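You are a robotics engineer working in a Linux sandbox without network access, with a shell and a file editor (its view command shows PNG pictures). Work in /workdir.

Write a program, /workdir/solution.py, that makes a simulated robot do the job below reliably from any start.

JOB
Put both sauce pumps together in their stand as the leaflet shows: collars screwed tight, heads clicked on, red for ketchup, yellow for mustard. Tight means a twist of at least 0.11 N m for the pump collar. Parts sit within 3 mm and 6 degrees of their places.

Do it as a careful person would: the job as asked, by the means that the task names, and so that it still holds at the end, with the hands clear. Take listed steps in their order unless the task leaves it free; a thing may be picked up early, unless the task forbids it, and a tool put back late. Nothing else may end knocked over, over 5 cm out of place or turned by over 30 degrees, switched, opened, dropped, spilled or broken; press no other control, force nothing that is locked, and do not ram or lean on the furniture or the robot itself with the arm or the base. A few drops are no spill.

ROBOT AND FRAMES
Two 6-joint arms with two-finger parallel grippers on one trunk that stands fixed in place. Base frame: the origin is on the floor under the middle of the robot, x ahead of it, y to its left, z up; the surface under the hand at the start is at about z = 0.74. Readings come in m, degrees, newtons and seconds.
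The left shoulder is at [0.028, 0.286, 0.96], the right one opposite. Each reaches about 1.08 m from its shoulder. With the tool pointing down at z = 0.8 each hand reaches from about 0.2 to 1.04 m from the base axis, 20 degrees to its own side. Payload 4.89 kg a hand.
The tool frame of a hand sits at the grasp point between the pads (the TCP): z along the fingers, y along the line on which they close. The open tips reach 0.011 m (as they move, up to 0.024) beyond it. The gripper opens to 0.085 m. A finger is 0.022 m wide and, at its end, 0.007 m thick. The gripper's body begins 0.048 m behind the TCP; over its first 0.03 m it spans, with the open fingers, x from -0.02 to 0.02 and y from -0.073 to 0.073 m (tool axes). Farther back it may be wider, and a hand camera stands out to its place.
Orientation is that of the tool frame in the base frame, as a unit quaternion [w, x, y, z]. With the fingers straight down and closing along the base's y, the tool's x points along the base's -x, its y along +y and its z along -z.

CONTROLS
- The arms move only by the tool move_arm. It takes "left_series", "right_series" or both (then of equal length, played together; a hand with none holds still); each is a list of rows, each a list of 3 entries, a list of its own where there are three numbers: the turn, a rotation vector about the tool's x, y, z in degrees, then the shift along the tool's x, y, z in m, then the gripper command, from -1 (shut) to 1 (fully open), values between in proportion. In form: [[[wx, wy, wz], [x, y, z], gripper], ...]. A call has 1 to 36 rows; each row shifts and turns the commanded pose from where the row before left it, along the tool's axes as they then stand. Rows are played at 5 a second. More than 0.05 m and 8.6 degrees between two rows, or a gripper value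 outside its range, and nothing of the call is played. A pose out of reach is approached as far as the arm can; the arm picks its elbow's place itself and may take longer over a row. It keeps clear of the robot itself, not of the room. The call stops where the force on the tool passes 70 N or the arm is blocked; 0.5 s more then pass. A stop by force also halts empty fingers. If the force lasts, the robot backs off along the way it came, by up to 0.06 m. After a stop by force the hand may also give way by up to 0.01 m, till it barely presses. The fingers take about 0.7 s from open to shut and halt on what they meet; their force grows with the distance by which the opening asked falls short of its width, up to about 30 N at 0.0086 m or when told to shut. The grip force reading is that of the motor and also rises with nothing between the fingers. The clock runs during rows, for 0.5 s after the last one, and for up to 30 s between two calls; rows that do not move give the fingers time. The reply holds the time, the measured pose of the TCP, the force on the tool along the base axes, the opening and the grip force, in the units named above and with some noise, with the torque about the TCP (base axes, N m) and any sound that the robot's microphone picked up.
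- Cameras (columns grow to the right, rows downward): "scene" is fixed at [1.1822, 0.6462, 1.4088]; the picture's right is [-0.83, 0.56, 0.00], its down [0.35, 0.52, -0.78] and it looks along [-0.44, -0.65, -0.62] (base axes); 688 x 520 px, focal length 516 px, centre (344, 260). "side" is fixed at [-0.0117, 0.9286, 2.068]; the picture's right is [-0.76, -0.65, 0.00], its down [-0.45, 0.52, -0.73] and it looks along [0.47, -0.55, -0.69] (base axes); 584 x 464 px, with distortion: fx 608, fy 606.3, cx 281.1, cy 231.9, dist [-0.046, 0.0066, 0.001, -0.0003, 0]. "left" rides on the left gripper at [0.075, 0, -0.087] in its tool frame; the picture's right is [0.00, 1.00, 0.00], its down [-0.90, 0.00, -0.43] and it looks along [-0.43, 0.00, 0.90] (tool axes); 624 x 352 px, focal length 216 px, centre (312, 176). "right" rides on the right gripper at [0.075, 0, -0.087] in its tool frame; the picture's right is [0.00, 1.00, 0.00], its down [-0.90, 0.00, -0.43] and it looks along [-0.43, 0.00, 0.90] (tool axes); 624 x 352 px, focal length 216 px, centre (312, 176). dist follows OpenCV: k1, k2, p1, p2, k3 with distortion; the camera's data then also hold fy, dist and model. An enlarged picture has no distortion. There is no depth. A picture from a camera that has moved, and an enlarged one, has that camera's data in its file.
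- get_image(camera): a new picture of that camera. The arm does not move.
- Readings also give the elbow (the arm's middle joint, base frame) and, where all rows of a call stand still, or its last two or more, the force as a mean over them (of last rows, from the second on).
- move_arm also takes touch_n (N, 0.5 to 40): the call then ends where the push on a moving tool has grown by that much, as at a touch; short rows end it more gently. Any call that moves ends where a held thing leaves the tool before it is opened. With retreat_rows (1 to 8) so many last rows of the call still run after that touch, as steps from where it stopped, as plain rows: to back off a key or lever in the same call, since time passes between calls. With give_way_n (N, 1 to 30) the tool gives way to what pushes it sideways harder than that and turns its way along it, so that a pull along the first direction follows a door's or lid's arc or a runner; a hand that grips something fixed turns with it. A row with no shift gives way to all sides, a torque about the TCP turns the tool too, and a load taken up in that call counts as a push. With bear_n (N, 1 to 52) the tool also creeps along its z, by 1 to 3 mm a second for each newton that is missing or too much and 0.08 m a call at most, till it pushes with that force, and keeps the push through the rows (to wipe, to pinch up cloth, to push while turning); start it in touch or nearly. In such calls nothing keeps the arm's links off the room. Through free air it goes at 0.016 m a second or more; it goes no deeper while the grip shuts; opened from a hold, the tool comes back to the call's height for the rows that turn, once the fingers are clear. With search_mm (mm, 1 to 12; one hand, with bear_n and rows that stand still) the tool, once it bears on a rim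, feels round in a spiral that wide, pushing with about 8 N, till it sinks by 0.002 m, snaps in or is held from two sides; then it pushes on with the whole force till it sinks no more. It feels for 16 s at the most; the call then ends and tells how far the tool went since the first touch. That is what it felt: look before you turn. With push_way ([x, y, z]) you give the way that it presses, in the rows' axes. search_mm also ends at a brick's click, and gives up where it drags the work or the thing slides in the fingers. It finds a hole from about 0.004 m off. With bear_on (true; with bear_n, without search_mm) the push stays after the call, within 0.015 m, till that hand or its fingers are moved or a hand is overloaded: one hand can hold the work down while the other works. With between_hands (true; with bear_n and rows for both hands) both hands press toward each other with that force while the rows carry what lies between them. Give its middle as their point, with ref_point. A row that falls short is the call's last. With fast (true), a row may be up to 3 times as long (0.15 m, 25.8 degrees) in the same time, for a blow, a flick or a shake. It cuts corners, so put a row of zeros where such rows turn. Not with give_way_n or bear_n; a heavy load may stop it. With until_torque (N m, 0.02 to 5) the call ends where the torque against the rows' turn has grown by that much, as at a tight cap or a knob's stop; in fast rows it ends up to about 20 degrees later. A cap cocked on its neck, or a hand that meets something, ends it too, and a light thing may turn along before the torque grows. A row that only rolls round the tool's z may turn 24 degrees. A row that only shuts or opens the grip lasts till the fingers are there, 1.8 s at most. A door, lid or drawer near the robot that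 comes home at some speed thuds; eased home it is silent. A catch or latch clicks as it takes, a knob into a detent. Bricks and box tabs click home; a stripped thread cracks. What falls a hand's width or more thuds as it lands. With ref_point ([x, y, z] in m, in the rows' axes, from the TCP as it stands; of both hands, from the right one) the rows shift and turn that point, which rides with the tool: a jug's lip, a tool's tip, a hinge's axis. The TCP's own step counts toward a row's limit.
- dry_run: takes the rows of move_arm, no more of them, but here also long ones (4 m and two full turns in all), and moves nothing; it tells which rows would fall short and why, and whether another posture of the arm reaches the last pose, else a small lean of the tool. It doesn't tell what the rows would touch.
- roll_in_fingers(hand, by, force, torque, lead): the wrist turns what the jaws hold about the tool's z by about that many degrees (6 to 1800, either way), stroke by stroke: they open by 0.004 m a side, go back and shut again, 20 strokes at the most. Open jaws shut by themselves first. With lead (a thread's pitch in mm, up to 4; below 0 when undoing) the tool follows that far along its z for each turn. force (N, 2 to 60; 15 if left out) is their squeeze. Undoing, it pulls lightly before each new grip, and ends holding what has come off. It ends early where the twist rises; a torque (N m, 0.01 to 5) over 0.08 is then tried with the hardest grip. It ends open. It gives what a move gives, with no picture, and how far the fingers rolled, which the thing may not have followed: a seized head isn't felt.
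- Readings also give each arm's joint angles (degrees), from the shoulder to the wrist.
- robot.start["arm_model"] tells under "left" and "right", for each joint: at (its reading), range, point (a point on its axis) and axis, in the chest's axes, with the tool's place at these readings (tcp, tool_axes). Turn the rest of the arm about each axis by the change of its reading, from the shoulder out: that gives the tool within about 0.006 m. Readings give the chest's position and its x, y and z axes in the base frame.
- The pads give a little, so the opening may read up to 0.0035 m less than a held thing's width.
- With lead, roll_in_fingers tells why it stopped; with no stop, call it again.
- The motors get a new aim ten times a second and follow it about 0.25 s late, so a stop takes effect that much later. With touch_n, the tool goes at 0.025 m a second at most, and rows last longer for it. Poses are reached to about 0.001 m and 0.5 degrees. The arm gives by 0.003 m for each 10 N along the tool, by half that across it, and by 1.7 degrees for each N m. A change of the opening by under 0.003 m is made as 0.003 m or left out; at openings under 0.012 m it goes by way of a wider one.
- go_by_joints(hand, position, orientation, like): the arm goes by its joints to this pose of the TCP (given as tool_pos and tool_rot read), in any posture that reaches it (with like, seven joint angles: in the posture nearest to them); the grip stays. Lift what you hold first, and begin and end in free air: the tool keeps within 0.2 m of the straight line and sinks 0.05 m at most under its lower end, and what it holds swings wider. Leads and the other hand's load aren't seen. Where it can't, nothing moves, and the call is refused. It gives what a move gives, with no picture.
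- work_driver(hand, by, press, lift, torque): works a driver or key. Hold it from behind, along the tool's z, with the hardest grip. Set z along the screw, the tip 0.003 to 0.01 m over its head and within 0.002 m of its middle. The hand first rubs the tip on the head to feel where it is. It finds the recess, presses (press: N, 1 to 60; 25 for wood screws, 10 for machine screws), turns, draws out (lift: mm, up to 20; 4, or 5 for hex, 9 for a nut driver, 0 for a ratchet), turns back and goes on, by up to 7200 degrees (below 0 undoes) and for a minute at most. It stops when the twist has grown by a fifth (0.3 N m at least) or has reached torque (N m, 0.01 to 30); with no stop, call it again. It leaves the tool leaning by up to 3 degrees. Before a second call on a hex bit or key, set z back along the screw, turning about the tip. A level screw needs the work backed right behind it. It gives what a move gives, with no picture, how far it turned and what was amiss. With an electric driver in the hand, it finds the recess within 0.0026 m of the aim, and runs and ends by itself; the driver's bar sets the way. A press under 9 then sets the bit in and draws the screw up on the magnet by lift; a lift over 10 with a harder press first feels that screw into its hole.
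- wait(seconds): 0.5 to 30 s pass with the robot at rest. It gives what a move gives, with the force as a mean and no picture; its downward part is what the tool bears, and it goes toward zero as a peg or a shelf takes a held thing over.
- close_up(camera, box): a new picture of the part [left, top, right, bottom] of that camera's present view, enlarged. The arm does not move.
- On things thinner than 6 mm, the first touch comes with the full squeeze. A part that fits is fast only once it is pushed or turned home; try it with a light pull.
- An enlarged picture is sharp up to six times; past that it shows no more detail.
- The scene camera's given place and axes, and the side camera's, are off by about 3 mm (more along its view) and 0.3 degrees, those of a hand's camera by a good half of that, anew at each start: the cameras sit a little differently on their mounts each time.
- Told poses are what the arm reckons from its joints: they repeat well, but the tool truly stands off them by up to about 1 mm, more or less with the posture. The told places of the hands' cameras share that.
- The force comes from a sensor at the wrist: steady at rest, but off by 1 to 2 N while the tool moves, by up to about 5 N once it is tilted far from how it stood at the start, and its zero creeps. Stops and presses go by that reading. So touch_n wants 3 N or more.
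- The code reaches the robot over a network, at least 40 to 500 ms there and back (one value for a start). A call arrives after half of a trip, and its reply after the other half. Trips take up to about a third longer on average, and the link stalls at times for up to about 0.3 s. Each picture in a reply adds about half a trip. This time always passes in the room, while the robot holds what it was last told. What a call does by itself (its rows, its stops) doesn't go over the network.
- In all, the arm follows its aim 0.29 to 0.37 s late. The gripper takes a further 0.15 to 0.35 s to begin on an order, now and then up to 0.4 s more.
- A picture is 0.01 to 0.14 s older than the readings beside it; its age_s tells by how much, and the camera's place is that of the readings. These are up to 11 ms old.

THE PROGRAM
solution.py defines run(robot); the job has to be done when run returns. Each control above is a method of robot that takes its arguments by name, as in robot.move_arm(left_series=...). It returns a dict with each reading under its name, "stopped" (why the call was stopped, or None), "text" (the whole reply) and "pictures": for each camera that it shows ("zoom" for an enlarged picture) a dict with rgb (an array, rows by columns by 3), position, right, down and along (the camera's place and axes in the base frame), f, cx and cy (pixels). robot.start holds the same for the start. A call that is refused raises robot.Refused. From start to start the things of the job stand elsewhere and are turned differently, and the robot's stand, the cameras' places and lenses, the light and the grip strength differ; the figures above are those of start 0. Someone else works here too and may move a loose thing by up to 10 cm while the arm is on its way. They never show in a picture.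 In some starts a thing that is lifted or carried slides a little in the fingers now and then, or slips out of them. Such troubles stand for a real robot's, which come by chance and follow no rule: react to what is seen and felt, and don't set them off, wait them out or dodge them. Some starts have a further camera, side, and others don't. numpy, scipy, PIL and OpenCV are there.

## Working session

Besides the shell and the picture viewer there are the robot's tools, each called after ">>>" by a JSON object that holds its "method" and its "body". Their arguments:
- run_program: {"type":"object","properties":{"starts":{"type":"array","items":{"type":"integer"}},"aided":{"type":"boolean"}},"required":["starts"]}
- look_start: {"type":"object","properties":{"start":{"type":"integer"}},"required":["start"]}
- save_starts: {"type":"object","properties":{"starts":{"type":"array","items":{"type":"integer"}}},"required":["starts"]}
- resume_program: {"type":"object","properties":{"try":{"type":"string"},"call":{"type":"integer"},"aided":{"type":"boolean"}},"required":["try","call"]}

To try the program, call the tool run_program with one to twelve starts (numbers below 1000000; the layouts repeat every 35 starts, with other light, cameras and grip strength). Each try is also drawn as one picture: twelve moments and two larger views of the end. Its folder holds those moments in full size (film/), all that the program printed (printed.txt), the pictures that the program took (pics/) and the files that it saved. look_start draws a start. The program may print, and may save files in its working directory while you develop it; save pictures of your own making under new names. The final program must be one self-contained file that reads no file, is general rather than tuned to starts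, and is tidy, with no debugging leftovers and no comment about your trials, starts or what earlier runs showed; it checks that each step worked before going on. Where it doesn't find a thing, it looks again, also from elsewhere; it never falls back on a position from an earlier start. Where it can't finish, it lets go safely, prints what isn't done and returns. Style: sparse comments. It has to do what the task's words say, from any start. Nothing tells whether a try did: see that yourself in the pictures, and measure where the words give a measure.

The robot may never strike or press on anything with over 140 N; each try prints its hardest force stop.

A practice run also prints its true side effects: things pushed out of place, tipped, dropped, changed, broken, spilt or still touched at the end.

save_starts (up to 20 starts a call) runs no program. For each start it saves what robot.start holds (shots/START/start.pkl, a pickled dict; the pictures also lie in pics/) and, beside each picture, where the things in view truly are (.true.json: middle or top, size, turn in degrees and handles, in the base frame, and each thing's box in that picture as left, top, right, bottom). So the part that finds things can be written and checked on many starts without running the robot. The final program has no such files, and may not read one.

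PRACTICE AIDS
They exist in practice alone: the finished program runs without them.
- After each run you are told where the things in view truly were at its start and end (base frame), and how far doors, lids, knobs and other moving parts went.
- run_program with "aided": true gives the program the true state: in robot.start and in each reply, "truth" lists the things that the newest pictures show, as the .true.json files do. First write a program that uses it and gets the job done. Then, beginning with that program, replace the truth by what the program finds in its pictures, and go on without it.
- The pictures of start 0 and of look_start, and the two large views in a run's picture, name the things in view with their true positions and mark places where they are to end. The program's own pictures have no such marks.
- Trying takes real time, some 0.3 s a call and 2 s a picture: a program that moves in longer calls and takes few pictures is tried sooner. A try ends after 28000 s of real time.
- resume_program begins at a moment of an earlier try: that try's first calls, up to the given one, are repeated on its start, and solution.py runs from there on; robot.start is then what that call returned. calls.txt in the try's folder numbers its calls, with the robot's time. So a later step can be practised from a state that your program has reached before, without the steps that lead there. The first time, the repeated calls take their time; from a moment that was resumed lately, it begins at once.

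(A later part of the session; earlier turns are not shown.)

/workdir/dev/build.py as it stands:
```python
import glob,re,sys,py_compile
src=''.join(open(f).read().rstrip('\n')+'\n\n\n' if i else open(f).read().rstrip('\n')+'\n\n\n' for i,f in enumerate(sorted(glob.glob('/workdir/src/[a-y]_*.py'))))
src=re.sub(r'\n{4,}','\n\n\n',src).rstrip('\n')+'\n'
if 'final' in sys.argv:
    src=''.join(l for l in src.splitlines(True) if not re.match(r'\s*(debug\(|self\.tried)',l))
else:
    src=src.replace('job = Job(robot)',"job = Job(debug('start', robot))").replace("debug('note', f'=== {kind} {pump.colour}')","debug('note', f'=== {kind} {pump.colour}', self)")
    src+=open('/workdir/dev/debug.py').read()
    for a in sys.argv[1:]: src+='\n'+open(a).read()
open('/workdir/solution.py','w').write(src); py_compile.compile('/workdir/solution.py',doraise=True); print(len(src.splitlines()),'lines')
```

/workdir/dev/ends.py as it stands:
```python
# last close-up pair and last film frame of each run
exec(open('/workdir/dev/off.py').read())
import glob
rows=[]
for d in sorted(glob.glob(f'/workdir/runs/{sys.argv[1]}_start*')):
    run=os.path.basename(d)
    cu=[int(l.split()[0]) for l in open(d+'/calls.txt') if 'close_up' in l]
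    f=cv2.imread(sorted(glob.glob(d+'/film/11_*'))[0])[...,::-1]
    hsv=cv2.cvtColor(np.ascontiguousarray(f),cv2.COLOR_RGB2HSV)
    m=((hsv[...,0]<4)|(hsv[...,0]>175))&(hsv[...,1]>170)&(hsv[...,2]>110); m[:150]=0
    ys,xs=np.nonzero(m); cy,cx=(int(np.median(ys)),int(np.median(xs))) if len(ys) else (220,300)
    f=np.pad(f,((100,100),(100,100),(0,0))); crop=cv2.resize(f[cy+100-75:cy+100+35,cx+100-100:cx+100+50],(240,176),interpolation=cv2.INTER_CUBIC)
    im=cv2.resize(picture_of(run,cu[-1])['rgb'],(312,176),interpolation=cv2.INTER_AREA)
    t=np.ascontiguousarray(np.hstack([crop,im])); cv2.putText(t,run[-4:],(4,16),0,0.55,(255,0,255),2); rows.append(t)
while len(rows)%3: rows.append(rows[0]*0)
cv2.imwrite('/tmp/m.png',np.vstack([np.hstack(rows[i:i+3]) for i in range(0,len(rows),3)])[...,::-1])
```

View /tmp/m.png

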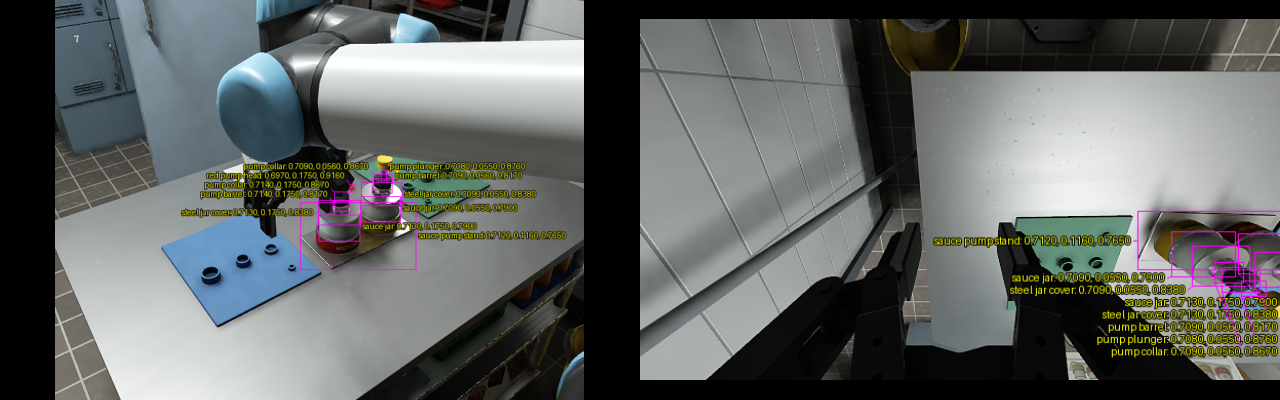

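>>> {"method": "run_program", "body": {"starts": [1460,1461,1462,1463,1464,1465,1466,1467,1468,1469,1470,1480]}}

```text
start 1460: the program ran to its end; ended at 960 s after 431 calls; force stops 0; side effects: none; picture: runs/058_start1460/film.png
truly, at the start (base frame, m): sauce pump stand middle [0.774, -0.016, 0.765], turned -89.0 degrees; sauce jar middle [0.915, 0.424, 0.788], turned 152.0 degrees; steel jar cover middle [0.848, 0.229, 0.759], turned -174.0 degrees; pump barrel middle [0.775, 0.36, 0.801], turned -90.0 degrees; valve ball middle [0.666, 0.333, 0.756], turned -160.0 degrees; pump spring middle [0.681, 0.434, 0.75], turned 179.0 degrees; pump plunger middle [0.714, 0.112, 0.752], turned -1.0 degrees; sauce jar middle [0.949, -0.379, 0.789], turned -36.0 degrees; steel jar cover middle [0.88, -0.225, 0.759], turned -90.0 degrees; pump barrel middle [0.653, -0.09, 0.758], turned -71.0 degrees; valve ball middle [0.673, -0.399, 0.756], turned -121.0 degrees; pump spring middle [0.804, -0.231, 0.773], turned -60.0 degrees; pump plunger middle [0.805, -0.304, 0.787], turned 26.0 degrees; pump collar middle [0.681, 0.247, 0.756], turned -132.0 degrees; red pump head middle [0.736, 0.431, 0.754], turned -176.0 degrees; pump collar middle [0.82, -0.42, 0.753], turned -78.0 degrees
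truly, at the end (base frame, m): sauce pump stand middle [0.774, -0.016, 0.765], turned -89.0 degrees; sauce jar middle [0.774, 0.044, 0.79], turned 67.0 degrees; steel jar cover middle [0.773, 0.043, 0.838], turned -174.0 degrees; pump barrel middle [0.774, 0.044, 0.817], turned -103.0 degrees; valve ball middle [0.774, 0.044, 0.777], turned -158.0 degrees; pump spring middle [0.774, 0.044, 0.812], turned 125.0 degrees; pump plunger middle [0.774, 0.044, 0.876], turned -45.0 degrees; sauce jar middle [0.776, -0.076, 0.79], turned -14.0 degrees; steel jar cover middle [0.775, -0.075, 0.838], turned -135.0 degrees; pump barrel middle [0.774, -0.076, 0.817], turned -168.0 degrees; valve ball middle [0.775, -0.076, 0.777], turned -88.0 degrees; pump spring middle [0.774, -0.076, 0.812], turned -29.0 degrees; pump plunger middle [0.774, -0.076, 0.876], turned 150.0 degrees; pump collar middle [0.774, 0.044, 0.867], turned -93.0 degrees; red pump head middle [0.758, 0.045, 0.916], turned -90.0 degrees; pump collar middle [0.774, -0.076, 0.867], turned 8.0 degrees
Mishap: the head could not be taken.
Both pumps are assembled.

start 1461: the program ran to its end; ended at 908 s after 425 calls; force stops 0; side effects: none; picture: runs/058_start1461/film.png
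truly, at the start (base frame, m): sauce pump stand middle [0.773, -0.099, 0.765], turned -115.0 degrees; sauce jar middle [0.935, 0.287, 0.79], turned -178.0 degrees; steel jar cover middle [0.93, 0.125, 0.759], turned -90.0 degrees; pump barrel middle [0.841, 0.293, 0.801], turned 170.0 degrees; valve ball middle [0.825, 0.15, 0.756], turned 126.0 degrees; pump spring middle [0.81, 0.089, 0.773], turned 41.0 degrees; pump plunger middle [0.777, 0.197, 0.787], turned -38.0 degrees; sauce jar middle [0.967, -0.459, 0.79], turned 47.0 degrees; steel jar cover middle [0.93, -0.325, 0.759], turned -90.0 degrees; pump barrel middle [0.84, -0.566, 0.758], turned -100.0 degrees; valve ball middle [0.786, -0.417, 0.756], turned -58.0 degrees; pump spring middle [0.842, -0.348, 0.773], turned 64.0 degrees; pump plunger middle [0.712, -0.283, 0.787], turned -116.0 degrees; pump collar middle [0.718, 0.188, 0.756], turned -165.0 degrees; red pump head middle [0.683, 0.301, 0.754], turned -98.0 degrees; pump collar middle [0.699, -0.398, 0.755], turned -18.0 degrees
truly, at the end (base frame, m): sauce pump stand middle [0.773, -0.099, 0.765], turned -115.0 degrees; sauce jar middle [0.8, -0.044, 0.79], turned 109.0 degrees; steel jar cover middle [0.8, -0.045, 0.838], turned -105.0 degrees; pump barrel middle [0.799, -0.045, 0.817], turned 179.0 degrees; valve ball middle [0.799, -0.045, 0.777], turned -159.0 degrees; pump spring middle [0.799, -0.045, 0.812], turned 51.0 degrees; pump plunger middle [0.799, -0.045, 0.876], turned -74.0 degrees; sauce jar middle [0.748, -0.154, 0.79], turned 136.0 degrees; steel jar cover middle [0.748, -0.154, 0.838], turned -119.0 degrees; pump barrel middle [0.748, -0.154, 0.817], turned 132.0 degrees; valve ball middle [0.748, -0.154, 0.777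], turned -97.0 degrees; pump spring middle [0.748, -0.154, 0.812], turned 147.0 degrees; pump plunger middle [0.748, -0.154, 0.876], turned -76.0 degrees; pump collar middle [0.799, -0.045, 0.867], turned -176.0 degrees; red pump head middle [0.784, -0.038, 0.916], turned -115.0 degrees; pump collar middle [0.748, -0.154, 0.867], turned -4.0 degrees
Mishap: the head could not be lined up as it was held.
Both pumps are assembled.

start 1462: the program ran to its end; ended at 864 s after 386 calls; force stops 0; side effects: none; picture: runs/058_start1462/film.png
truly, at the start (base frame, m): sauce pump stand middle [0.712, 0.097, 0.765], turned -11.0 degrees; sauce jar middle [0.934, 0.495, 0.79], turned 42.0 degrees; steel jar cover middle [0.93, 0.325, 0.759], turned -90.0 degrees; pump barrel middle [0.79, 0.475, 0.801], turned 161.0 degrees; valve ball middle [0.805, 0.364, 0.756], turned 39.0 degrees; pump spring middle [1.019, 0.403, 0.75], turned -90.0 degrees; pump plunger middle [0.725, 0.558, 0.748], turned -18.0 degrees; sauce jar middle [0.999, -0.29, 0.789], turned -144.0 degrees; steel jar cover middle [0.93, -0.125, 0.759], turned -90.0 degrees; pump barrel middle [0.859, -0.261, 0.801], turned 105.0 degrees; valve ball middle [0.896, -0.21, 0.756], turned -110.0 degrees; pump spring middle [0.915, -0.051, 0.765], turned 21.0 degrees; pump plunger middle [0.803, -0.128, 0.787], turned 4.0 degrees; pump collar middle [0.709, 0.288, 0.756], turned -180.0 degrees; red pump head middle [0.718, 0.399, 0.759], turned 77.0 degrees; pump collar middle [0.699, -0.119, 0.755], turned 59.0 degrees
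truly, at the end (base frame, m): sauce pump stand middle [0.712, 0.097, 0.765], turned -11.0 degrees; sauce jar middle [0.654, 0.109, 0.79], turned -63.0 degrees; steel jar cover middle [0.654, 0.108, 0.838], turned -122.0 degrees; pump barrel middle [0.653, 0.109, 0.817], turned 134.0 degrees; valve ball middle [0.654, 0.109, 0.777], turned -22.0 degrees; pump spring middle [0.653, 0.109, 0.812], turned -77.0 degrees; pump plunger middle [0.653, 0.108, 0.876], turned -135.0 degrees; sauce jar middle [0.77, 0.084, 0.79], turned -101.0 degrees; steel jar cover middle [0.771, 0.085, 0.838], turned -90.0 degrees; pump barrel middle [0.772, 0.086, 0.817], turned 116.0 degrees; valve ball middle [0.772, 0.086, 0.777], turned 78.0 degrees; pump spring middle [0.772, 0.086, 0.812], turned 7.0 degrees; pump plunger middle [0.773, 0.086, 0.876], turned 166.0 degrees; pump collar middle [0.653, 0.109, 0.867], turned 166.0 degrees; red pump head middle [0.65, 0.091, 0.916], turned -11.0 degrees; pump collar middle [0.772, 0.086, 0.867], turned 86.0 degrees
Both pumps are assembled.

start 1463: the program ran to its end; ended at 895 s after 389 calls; force stops 0; side effects: none; picture: runs/058_start1463/film.png
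truly, at the start (base frame, m): sauce pump stand middle [0.734, 0.085, 0.765], turned -93.0 degrees; sauce jar middle [0.892, 0.493, 0.79], turned 50.0 degrees; steel jar cover middle [0.88, 0.325, 0.759], turned -90.0 degrees; pump barrel middle [0.692, 0.57, 0.758], turned -11.0 degrees; valve ball middle [0.747, 0.363, 0.756], turned 16.0 degrees; pump spring middle [0.622, 0.312, 0.75], turned 80.0 degrees; pump plunger middle [0.802, 0.371, 0.787], turned -112.0 degrees; sauce jar middle [0.949, -0.261, 0.789], turned -11.0 degrees; steel jar cover middle [0.883, -0.094, 0.759], turned 80.0 degrees; pump barrel middle [0.706, -0.083, 0.801], turned 11.0 degrees; valve ball middle [0.647, -0.137, 0.748], turned 50.0 degrees; pump spring middle [0.729, -0.317, 0.765], turned -102.0 degrees; pump plunger middle [0.855, -0.234, 0.787], turned 53.0 degrees; pump collar middle [0.671, 0.389, 0.756], turned -93.0 degrees; red pump head middle [0.697, 0.302, 0.759], turned 168.0 degrees; pump collar middle [0.716, -0.192, 0.756], turned -106.0 degrees
truly, at the end (base frame, m): sauce pump stand middle [0.734, 0.085, 0.765], turned -93.0 degrees; sauce jar middle [0.738, 0.146, 0.79], turned -25.0 degrees; steel jar cover middle [0.738, 0.146, 0.838], turned -150.0 degrees; pump barrel middle [0.738, 0.145, 0.817], turned 96.0 degrees; valve ball middle [0.737, 0.145, 0.777], turned -38.0 degrees; pump spring middle [0.738, 0.145, 0.812], turned 108.0 degrees; pump plunger middle [0.738, 0.145, 0.876], turned -94.0 degrees; sauce jar middle [0.732, 0.025, 0.79], turned 40.0 degrees; steel jar cover middle [0.733, 0.025, 0.838], turned 80.0 degrees; pump barrel middle [0.732, 0.025, 0.817], turned -61.0 degrees; valve ball middle [0.732, 0.025, 0.777], turned 79.0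 degrees; pump spring middle [0.732, 0.025, 0.812], turned -10.0 degrees; pump plunger middle [0.733, 0.025, 0.876], turned -39.0 degrees; pump collar middle [0.738, 0.145, 0.867], turned -149.0 degrees; red pump head middle [0.722, 0.146, 0.916], turned -93.0 degrees; pump collar middle [0.732, 0.025, 0.867], turned 154.0 degrees
Both pumps are assembled.

start 1464: the program ran to its end; ended at 936 s after 439 calls; force stops 0; side effects: none; picture: runs/058_start1464/film.png
truly, at the start (base frame, m): sauce pump stand middle [0.671, -0.018, 0.765], turned -178.0 degrees; sauce jar middle [0.888, 0.381, 0.79], turned 145.0 degrees; steel jar cover middle [0.88, 0.225, 0.759], turned -90.0 degrees; pump barrel middle [0.775, 0.36, 0.801], turned -90.0 degrees; valve ball middle [0.69, 0.314, 0.756], turned -22.0 degrees; pump spring middle [0.75, 0.291, 0.773], turned 62.0 degrees; pump plunger middle [0.658, 0.457, 0.748], turned 16.0 degrees; sauce jar middle [0.918, -0.403, 0.79], turned -132.0 degrees; steel jar cover middle [0.88, -0.225, 0.759], turned -90.0 degrees; pump barrel middle [0.775, -0.36, 0.801], turned -90.0 degrees; valve ball middle [0.666, -0.153, 0.748], turned 143.0 degrees; pump spring middle [0.705, -0.121, 0.75], turned 173.0 degrees; pump plunger middle [0.785, -0.111, 0.752], turned 176.0 degrees; pump collar middle [0.65, 0.233, 0.755], turned -6.0 degrees; red pump head middle [0.693, 0.355, 0.759], turned -90.0 degrees; pump collar middle [0.674, -0.26, 0.756], turned 6.0 degrees
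truly, at the end (base frame, m): sauce pump stand middle [0.671, -0.018, 0.765], turned -178.0 degrees; sauce jar middle [0.73, -0.015, 0.79], turned 74.0 degrees; steel jar cover middle [0.73, -0.015, 0.838], turned -15.0 degrees; pump barrel middle [0.73, -0.016, 0.817], turned -60.0 degrees; valve ball middle [0.73, -0.015, 0.777], turned 6.0 degrees; pump spring middle [0.73, -0.016, 0.812], turned 123.0 degrees; pump plunger middle [0.731, -0.016, 0.876], turned 73.0 degrees; sauce jar middle [0.611, -0.022, 0.79], turned -28.0 degrees; steel jar cover middle [0.611, -0.021, 0.838], turned -27.0 degrees; pump barrel middle [0.611, -0.021, 0.817], turned -90.0 degrees; valve ball middle [0.612, -0.02, 0.777], turned 62.0 degrees; pump spring middle [0.611, -0.02, 0.812], turned -143.0 degrees; pump plunger middle [0.611, -0.02, 0.876], turned -164.0 degrees; pump collar middle [0.73, -0.016, 0.867], turned -20.0 degrees; red pump head middle [0.731, 0.001, 0.916], turned -179.0 degrees; pump collar middle [0.611, -0.021, 0.867], turned -20.0 degrees
Mishap: the jar has slipped out.
Both pumps are assembled.

start 1465: the program ran to its end; ended at 1082 s after 400 calls; force stops 0; side effects: none; picture: runs/058_start1465/film.png
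truly, at the start (base frame, m): sauce pump stand middle [0.873, 0.057, 0.765], turned 84.0 degrees; sauce jar middle [0.635, -0.304, 0.79], turned -87.0 degrees; steel jar cover middle [0.67, -0.175, 0.759], turned 90.0 degrees; pump barrel middle [0.775, -0.31, 0.801], turned 90.0 degrees; valve ball middle [0.81, -0.168, 0.756], turned 77.0 degrees; pump spring middle [0.837, -0.224, 0.773], turned 19.0 degrees; pump plunger middle [0.724, -0.422, 0.748], turned -170.0 degrees; sauce jar middle [0.639, 0.413, 0.79], turned -26.0 degrees; steel jar cover middle [0.67, 0.275, 0.759], turned 90.0 degrees; pump barrel middle [0.856, 0.238, 0.801], turned 170.0 degrees; valve ball middle [0.74, 0.275, 0.756], turned 67.0 degrees; pump spring middle [0.862, 0.409, 0.773], turned -105.0 degrees; pump plunger middle [0.744, 0.514, 0.748], turned 10.0 degrees; pump collar middle [0.883, -0.162, 0.756], turned -130.0 degrees; red pump head middle [0.828, -0.328, 0.759], turned -179.0 degrees; pump collar middle [0.805, 0.465, 0.754], turned -93.0 degrees
truly, at the end (base frame, m): sauce pump stand middle [0.873, 0.057, 0.765], turned 84.0 degrees; sauce jar middle [0.865, -0.001, 0.79], turned 50.0 degrees; steel jar cover middle [0.866, -0.002, 0.838], turned 167.0 degrees; pump barrel middle [0.866, -0.002, 0.817], turned 150.0 degrees; valve ball middle [0.866, -0.002, 0.777], turned 68.0 degrees; pump spring middle [0.867, -0.002, 0.812], turned 63.0 degrees; pump plunger middle [0.867, -0.002, 0.876], turned -104.0 degrees; sauce jar middle [0.879, 0.117, 0.79], turned -86.0 degrees; steel jar cover middle [0.879, 0.118, 0.838], turned 179.0 degrees; pump barrel middle [0.88, 0.117, 0.817], turned 113.0 degrees; valve ball middle [0.88, 0.117, 0.777], turned 36.0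 degrees; pump spring middle [0.88, 0.118, 0.812], turned 158.0 degrees; pump plunger middle [0.881, 0.118, 0.876], turned -173.0 degrees; pump collar middle [0.866, -0.002, 0.867], turned -91.0 degrees; red pump head middle [0.884, -0.003, 0.915], turned 83.0 degrees; pump collar middle [0.88, 0.117, 0.867], turned 169.0 degrees
Both pumps are assembled.

start 1466: the program ran to its end; ended at 1011 s after 522 calls; force stops 0; side effects: none; picture: runs/058_start1466/film.png
truly, at the start (base frame, m): sauce pump stand middle [0.765, 0.01, 0.765], turned -94.0 degrees; sauce jar middle [0.944, 0.403, 0.79], turned 67.0 degrees; steel jar cover middle [0.88, 0.225, 0.759], turned -90.0 degrees; pump barrel middle [0.612, 0.326, 0.758], turned -143.0 degrees; valve ball middle [0.811, 0.23, 0.756], turned -174.0 degrees; pump spring middle [0.736, 0.318, 0.773], turned -176.0 degrees; pump plunger middle [0.807, 0.35, 0.787], turned 13.0 degrees; sauce jar middle [0.926, -0.408, 0.79], turned 3.0 degrees; steel jar cover middle [0.846, -0.196, 0.759], turned 1.0 degrees; pump barrel middle [0.695, -0.158, 0.801], turned -118.0 degrees; valve ball middle [0.791, -0.31, 0.756], turned -71.0 degrees; pump spring middle [0.667, -0.418, 0.765], turned 73.0 degrees; pump plunger middle [0.73, -0.387, 0.787], turned -3.0 degrees; pump collar middle [0.65, 0.163, 0.753], turned -51.0 degrees; red pump head middle [0.647, 0.362, 0.759], turned -77.0 degrees; pump collar middle [0.701, -0.271, 0.756], turned -90.0 degrees
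truly, at the end (base frame, m): sauce pump stand middle [0.765, 0.01, 0.765], turned -94.0 degrees; sauce jar middle [0.769, 0.071, 0.79], turned 14.0 degrees; steel jar cover middle [0.768, 0.071, 0.838], turned -136.0 degrees; pump barrel middle [0.769, 0.071, 0.817], turned 91.0 degrees; valve ball middle [0.77, 0.072, 0.777], turned 100.0 degrees; pump spring middle [0.77, 0.071, 0.812], turned 150.0 degrees; pump plunger middle [0.77, 0.071, 0.876], turned -44.0 degrees; sauce jar middle [0.762, -0.049, 0.79], turned 152.0 degrees; steel jar cover middle [0.762, -0.05, 0.838], turned 1.0 degrees; pump barrel middle [0.761, -0.05, 0.817], turned -135.0 degrees; valve ball middle [0.761, -0.05, 0.777], turned -162.0 degrees; pump spring middle [0.761, -0.05, 0.812], turned 71.0 degrees; pump plunger middle [0.762, -0.05, 0.876], turned 58.0 degrees; pump collar middle [0.769, 0.071, 0.867], turned -106.0 degrees; red pump head middle [0.754, 0.072, 0.916], turned -93.0 degrees; pump collar middle [0.761, -0.05, 0.867], turned -155.0 degrees
Mishap: the jar has slipped out.
Mishap: the jar is not where it was.
Both pumps are assembled.

start 1467: the program ran to its end; ended at 846 s after 393 calls; force stops 0; side effects: none; picture: runs/058_start1467/film.png
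truly, at the start (base frame, m): sauce pump stand middle [0.761, 0.001, 0.765], turned -96.0 degrees; sauce jar middle [0.965, 0.374, 0.79], turned -46.0 degrees; steel jar cover middle [0.93, 0.225, 0.759], turned -90.0 degrees; pump barrel middle [0.652, 0.34, 0.758], turned 159.0 degrees; valve ball middle [0.784, 0.171, 0.756], turned -144.0 degrees; pump spring middle [0.837, 0.242, 0.773], turned -100.0 degrees; pump plunger middle [0.853, 0.193, 0.787], turned -82.0 degrees; sauce jar middle [0.981, -0.365, 0.79], turned -130.0 degrees; steel jar cover middle [0.93, -0.225, 0.759], turned -90.0 degrees; pump barrel middle [0.761, -0.461, 0.758], turned 105.0 degrees; valve ball middle [0.783, -0.397, 0.756], turned 134.0 degrees; pump spring middle [0.708, -0.197, 0.773], turned 42.0 degrees; pump plunger middle [0.853, -0.165, 0.787], turned -85.0 degrees; pump collar middle [0.735, 0.235, 0.756], turned 104.0 degrees; red pump head middle [0.684, 0.393, 0.753], turned -126.0 degrees; pump collar middle [0.779, -0.224, 0.756], turned -96.0 degrees
truly, at the end (base frame, m): sauce pump stand middle [0.761, 0.001, 0.765], turned -96.0 degrees; sauce jar middle [0.767, 0.061, 0.79], turned -120.0 degrees; steel jar cover middle [0.767, 0.06, 0.838], turned -121.0 degrees; pump barrel middle [0.767, 0.061, 0.817], turned -124.0 degrees; valve ball middle [0.767, 0.062, 0.777], turned -113.0 degrees; pump spring middle [0.767, 0.061, 0.812], turned -92.0 degrees; pump plunger middle [0.766, 0.062, 0.876], turned -83.0 degrees; sauce jar middle [0.754, -0.059, 0.79], turned -26.0 degrees; steel jar cover middle [0.754, -0.059, 0.838], turned -90.0 degrees; pump barrel middle [0.755, -0.059, 0.817], turned -173.0 degrees; valve ball middle [0.754, -0.06, 0.777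], turned -133.0 degrees; pump spring middle [0.754, -0.059, 0.812], turned 25.0 degrees; pump plunger middle [0.754, -0.059, 0.876], turned -81.0 degrees; pump collar middle [0.767, 0.061, 0.867], turned 138.0 degrees; red pump head middle [0.749, 0.064, 0.915], turned -96.0 degrees; pump collar middle [0.755, -0.059, 0.867], turned -76.0 degrees
Both pumps are assembled.

start 1468: the program ran to its end; ended at 1031 s after 407 calls; force stops 0; side effects: none; picture: runs/058_start1468/film.png
truly, at the start (base frame, m): sauce pump stand middle [0.811, 0.117, 0.765], turned -91.0 degrees; sauce jar middle [1.0, 0.494, 0.789], turned -125.0 degrees; steel jar cover middle [0.914, 0.352, 0.759], turned 99.0 degrees; pump barrel middle [0.763, 0.29, 0.801], turned 173.0 degrees; valve ball middle [0.707, 0.253, 0.748], turned 64.0 degrees; pump spring middle [0.826, 0.278, 0.773], turned -36.0 degrees; pump plunger middle [0.809, 0.355, 0.787], turned 47.0 degrees; sauce jar middle [0.931, -0.235, 0.79], turned -89.0 degrees; steel jar cover middle [0.929, -0.12, 0.759], turned -89.0 degrees; pump barrel middle [0.839, -0.061, 0.801], turned 119.0 degrees; valve ball middle [0.779, -0.082, 0.756], turned 15.0 degrees; pump spring middle [0.767, -0.302, 0.773], turned 3.0 degrees; pump plunger middle [0.829, -0.154, 0.787], turned -23.0 degrees; pump collar middle [0.733, 0.387, 0.756], turned 140.0 degrees; red pump head middle [0.698, 0.495, 0.753], turned 33.0 degrees; pump collar middle [0.722, -0.171, 0.756], turned -178.0 degrees
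truly, at the end (base frame, m): sauce pump stand middle [0.811, 0.117, 0.765], turned -91.0 degrees; sauce jar middle [0.812, 0.178, 0.79], turned -176.0 degrees; steel jar cover middle [0.813, 0.178, 0.838], turned 54.0 degrees; pump barrel middle [0.814, 0.178, 0.817], turned -163.0 degrees; valve ball middle [0.814, 0.178, 0.777], turned 154.0 degrees; pump spring middle [0.814, 0.179, 0.812], turned -105.0 degrees; pump plunger middle [0.814, 0.179, 0.876], turned -41.0 degrees; sauce jar middle [0.81, 0.056, 0.79], turned -32.0 degrees; steel jar cover middle [0.809, 0.056, 0.838], turned -60.0 degrees; pump barrel middle [0.809, 0.057, 0.817], turned 148.0 degrees; valve ball middle [0.808, 0.057, 0.777], turned -12.0 degrees; pump spring middle [0.809, 0.057, 0.812], turned 23.0 degrees; pump plunger middle [0.808, 0.057, 0.876], turned -7.0 degrees; pump collar middle [0.814, 0.178, 0.867], turned 161.0 degrees; red pump head middle [0.798, 0.18, 0.916], turned -90.0 degrees; pump collar middle [0.809, 0.057, 0.867], turned -179.0 degrees
Both pumps are assembled.

start 1469: the program ran to its end; ended at 968 s after 454 calls; force stops 0; side effects: none; picture: runs/058_start1469/film.png
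truly, at the start (base frame, m): sauce pump stand middle [0.734, -0.119, 0.765], turned -90.0 degrees; sauce jar middle [0.695, 0.289, 0.79], turned 89.0 degrees; steel jar cover middle [0.88, 0.125, 0.759], turned -90.0 degrees; pump barrel middle [0.869, 0.354, 0.758], turned 50.0 degrees; valve ball middle [0.775, 0.055, 0.748], turned -70.0 degrees; pump spring middle [0.864, 0.218, 0.773], turned -23.0 degrees; pump plunger middle [0.801, 0.195, 0.787], turned 118.0 degrees; sauce jar middle [0.839, -0.485, 0.79], turned 103.0 degrees; steel jar cover middle [0.868, -0.315, 0.759], turned -11.0 degrees; pump barrel middle [0.657, -0.506, 0.801], turned -23.0 degrees; valve ball middle [0.671, -0.427, 0.756], turned -105.0 degrees; pump spring middle [0.625, -0.367, 0.75], turned -73.0 degrees; pump plunger middle [0.758, -0.498, 0.787], turned -81.0 degrees; pump collar middle [0.884, 0.297, 0.756], turned -34.0 degrees; red pump head middle [0.712, 0.104, 0.76], turned -125.0 degrees; pump collar middle [0.735, -0.419, 0.756], turned -127.0 degrees
truly, at the end (base frame, m): sauce pump stand middle [0.734, -0.119, 0.765], turned -90.0 degrees; sauce jar middle [0.734, -0.06, 0.79], turned -17.0 degrees; steel jar cover middle [0.734, -0.059, 0.838], turned -103.0 degrees; pump barrel middle [0.735, -0.059, 0.817], turned -27.0 degrees; valve ball middle [0.735, -0.059, 0.777], turned -10.0 degrees; pump spring middle [0.735, -0.059, 0.812], turned -169.0 degrees; pump plunger middle [0.735, -0.06, 0.876], turned 42.0 degrees; sauce jar middle [0.733, -0.178, 0.79], turned -124.0 degrees; steel jar cover middle [0.733, -0.178, 0.838], turned 96.0 degrees; pump barrel middle [0.734, -0.179, 0.817], turned -15.0 degrees; valve ball middle [0.734, -0.178, 0.777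], turned 134.0 degrees; pump spring middle [0.734, -0.178, 0.812], turned 135.0 degrees; pump plunger middle [0.735, -0.178, 0.876], turned 28.0 degrees; pump collar middle [0.735, -0.059, 0.867], turned -119.0 degrees; red pump head middle [0.719, -0.061, 0.916], turned -90.0 degrees; pump collar middle [0.734, -0.179, 0.867], turned -107.0 degrees
Mishap: the spring has slipped out.
Mishap: the plunger has slipped out.
Both pumps are assembled.

start 1470: the program ran to its end; ended at 1233 s after 563 calls; force stops 0; side effects: none; picture: runs/058_start1470/film.png
truly, at the start (base frame, m): sauce pump stand middle [0.755, -0.042, 0.765], turned -107.0 degrees; sauce jar middle [0.965, 0.309, 0.79], turned 76.0 degrees; steel jar cover middle [0.93, 0.175, 0.759], turned -90.0 degrees; pump barrel middle [0.803, 0.284, 0.801], turned 2.0 degrees; valve ball middle [0.814, 0.201, 0.756], turned -21.0 degrees; pump spring middle [0.846, 0.344, 0.773], turned -174.0 degrees; pump plunger middle [0.858, 0.27, 0.787], turned -95.0 degrees; sauce jar middle [0.977, -0.455, 0.79], turned -55.0 degrees; steel jar cover middle [0.928, -0.266, 0.759], turned -15.0 degrees; pump barrel middle [0.843, -0.443, 0.801], turned 75.0 degrees; valve ball middle [0.831, -0.205, 0.748], turned -21.0 degrees; pump spring middle [0.666, -0.456, 0.75], turned 79.0 degrees; pump plunger middle [0.807, -0.168, 0.748], turned 1.0 degrees; pump collar middle [0.696, 0.241, 0.754], turned 86.0 degrees; red pump head middle [0.732, 0.329, 0.759], turned -91.0 degrees; pump collar middle [0.72, -0.319, 0.756], turned 151.0 degrees
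truly, at the end (base frame, m): sauce pump stand middle [0.755, -0.042, 0.765], turned -107.0 degrees; sauce jar middle [0.773, 0.015, 0.79], turned -15.0 degrees; steel jar cover middle [0.774, 0.015, 0.838], turned -76.0 degrees; pump barrel middle [0.774, 0.015, 0.817], turned 15.0 degrees; valve ball middle [0.773, 0.015, 0.777], turned -28.0 degrees; pump spring middle [0.774, 0.015, 0.812], turned 133.0 degrees; pump plunger middle [0.773, 0.016, 0.876], turned 159.0 degrees; sauce jar middle [0.737, -0.1, 0.79], turned 50.0 degrees; steel jar cover middle [0.737, -0.1, 0.838], turned 0.0 degrees; pump barrel middle [0.737, -0.099, 0.817], turned 43.0 degrees; valve ball middle [0.737, -0.099, 0.777], turned 20.0 degrees; pump spring middle [0.737, -0.099, 0.812], turned -15.0 degrees; pump plunger middle [0.738, -0.099, 0.876], turned -32.0 degrees; pump collar middle [0.774, 0.015, 0.867], turned 62.0 degrees; red pump head middle [0.757, 0.021, 0.916], turned -106.0 degrees; pump collar middle [0.737, -0.099, 0.867], turned -82.0 degrees
Mishap: the ball could not be lined up as it was held.
Mishap: the ball has slipped out.
Mishap: the plunger could not be lined up as it was held.
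Mishap: the head could not be taken.
Both pumps are assembled.

start 1480: the program ran to its end; ended at 981 s after 388 calls; force stops 0; side effects: none; picture: runs/058_start1480/film.png
truly, at the start (base frame, m): sauce pump stand middle [0.727, 0.018, 0.765], turned -85.0 degrees; sauce jar middle [0.893, 0.418, 0.789], turned -14.0 degrees; steel jar cover middle [0.86, 0.282, 0.759], turned -16.0 degrees; pump barrel middle [0.778, 0.399, 0.801], turned 110.0 degrees; valve ball middle [0.836, 0.186, 0.756], turned 125.0 degrees; pump spring middle [0.697, 0.258, 0.773], turned 92.0 degrees; pump plunger middle [0.775, 0.285, 0.787], turned -90.0 degrees; sauce jar middle [0.875, -0.35, 0.79], turned -70.0 degrees; steel jar cover middle [0.88, -0.225, 0.759], turned -90.0 degrees; pump barrel middle [0.678, -0.17, 0.801], turned -72.0 degrees; valve ball middle [0.727, -0.353, 0.756], turned 8.0 degrees; pump spring middle [0.784, -0.26, 0.773], turned 140.0 degrees; pump plunger middle [0.805, -0.173, 0.787], turned 37.0 degrees; pump collar middle [0.676, 0.185, 0.756], turned 73.0 degrees; red pump head middle [0.673, 0.429, 0.754], turned -156.0 degrees; pump collar middle [0.712, -0.255, 0.756], turned -129.0 degrees
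truly, at the end (base frame, m): sauce pump stand middle [0.727, 0.018, 0.765], turned -85.0 degrees; sauce jar middle [0.723, 0.078, 0.79], turned -96.0 degrees; steel jar cover middle [0.723, 0.078, 0.838], turned -31.0 degrees; pump barrel middle [0.723, 0.078, 0.817], turned 76.0 degrees; valve ball middle [0.722, 0.078, 0.777], turned 156.0 degrees; pump spring middle [0.723, 0.078, 0.812], turned 142.0 degrees; pump plunger middle [0.723, 0.078, 0.876], turned -119.0 degrees; sauce jar middle [0.732, -0.043, 0.79], turned 34.0 degrees; steel jar cover middle [0.731, -0.043, 0.838], turned -135.0 degrees; pump barrel middle [0.731, -0.042, 0.817], turned -73.0 degrees; valve ball middle [0.731, -0.042, 0.777], turned -7.0 degrees; pump spring middle [0.731, -0.042, 0.812], turned 152.0 degrees; pump plunger middle [0.731, -0.043, 0.876], turned 39.0 degrees; pump collar middle [0.723, 0.078, 0.867], turned 7.0 degrees; red pump head middle [0.706, 0.076, 0.915], turned -85.0 degrees; pump collar middle [0.731, -0.042, 0.867], turned -79.0 degrees
Both pumps are assembled.
```

```bash
cd /workdir && export OMP_NUM_THREADS=1 && python3 dev/build.py >/dev/null; python3 dev/ends.py 058; cp /tmp/m.png /tmp/ends.png; python3 dev/build.py final; diff solution.py bak/solution_057.py && echo same; diff solution.py runs/058_start1480/solution.py && echo same-as-run; for f in runs/05[78]_*/printed.txt; do grep -c "slipped out" $f; done | awk '{n+=$1; t+=($1>0)} END{print n" slips in "t" tries"}'; cat runs/05[78]_*/printed.txt | sort | uniq -c | sort -rn; grep -n "#" solution.py | grep -v "# -----" | cut -c1-150; grep -n "open(\|import " solution.py
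```

```text
2203 lines
same
same-as-run
11 slips in 8 tries
     24 Both pumps are assembled.
      3 Mishap: the cover has slipped out.
      2 Mishap: the spring has slipped out.
      2 Mishap: the plunger has slipped out.
      2 Mishap: the jar is not where it was.
      2 Mishap: the jar has slipped out.
      2 Mishap: the head could not be taken.
      2 Mishap: the head could not be lined up as it was held.
      1 Mishap: the plunger could not be lined up as it was held.
      1 Mishap: the jar could not be taken.
      1 Mishap: the head has slipped out.
      1 Mishap: the cover could not be taken.
      1 Mishap: the collar is not where it was.
      1 Mishap: the ball has slipped out.
      1 Mishap: the ball could not be lined up as it was held.
119:# How far the hand can swing before it meets the forearm, by the angle of the first wrist joint.
229:# An edge sample is a row: point, tangent, radius, weight. With a radius it stands for the outline of a
230:# round body about that point, which depends on where the camera is.
333:BOARDS = {'blue board': 1, 'green board': -1}    # mirror images of each other
334:# The holders on a board: their places, radii and heights.
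855:FLOOR_CREDIT = 0.005    # the fingers may come this much nearer to a floor than to other things
948:# Where a part may be gripped: its width there, that stretch of its axis, the lowest that a finger may reach, the leans
949:# of the tool, the step round the axis, and the grip's place off the axis, along and across the way the fingers close.
961:# Long parts may also be moved by their ends: how far the fingers then reach past the axis, and how far they are off it.
966:# In the leaflet's order: what a part goes onto, its height there, the height of the mouth that it enters,
967:# and the height that the fingers must stay above.
980:# Poses between the arms in which a part may be handed over.
983:# The holding hand takes the cover's boss and the barrel's hexagon together: its lean, the height over the cover's foot
984:# at which it points, how far short of that it stays, and a cost.
987:# The turning hand swings about a point between its pads that lies on the pump's axis.
1673:        # The ball's reflections give many near matches.
1678:            # The hollow side has fainter edges, so it gets a handicap.
1931:        # A collar that has met the thread must not be lifted again: the barrel would come with it.
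2:from collections import namedtuple
3:from contextlib import contextmanager, suppress
4:from functools import lru_cache
5:from itertools import cycle, product
7:import cv2
8:import numpy as np
9:from scipy.spatial.transform import Rotation
```

View /tmp/ends.png

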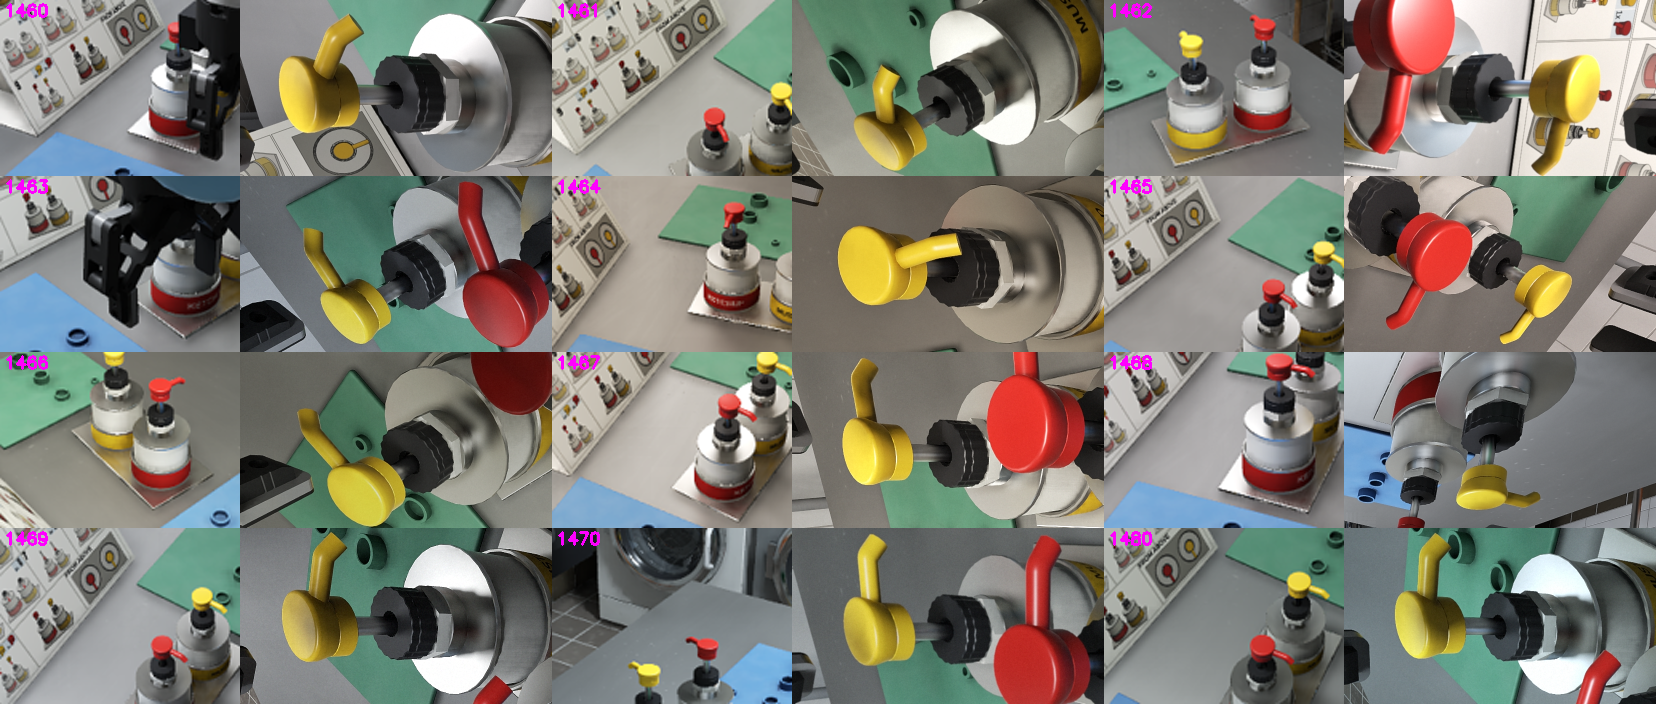

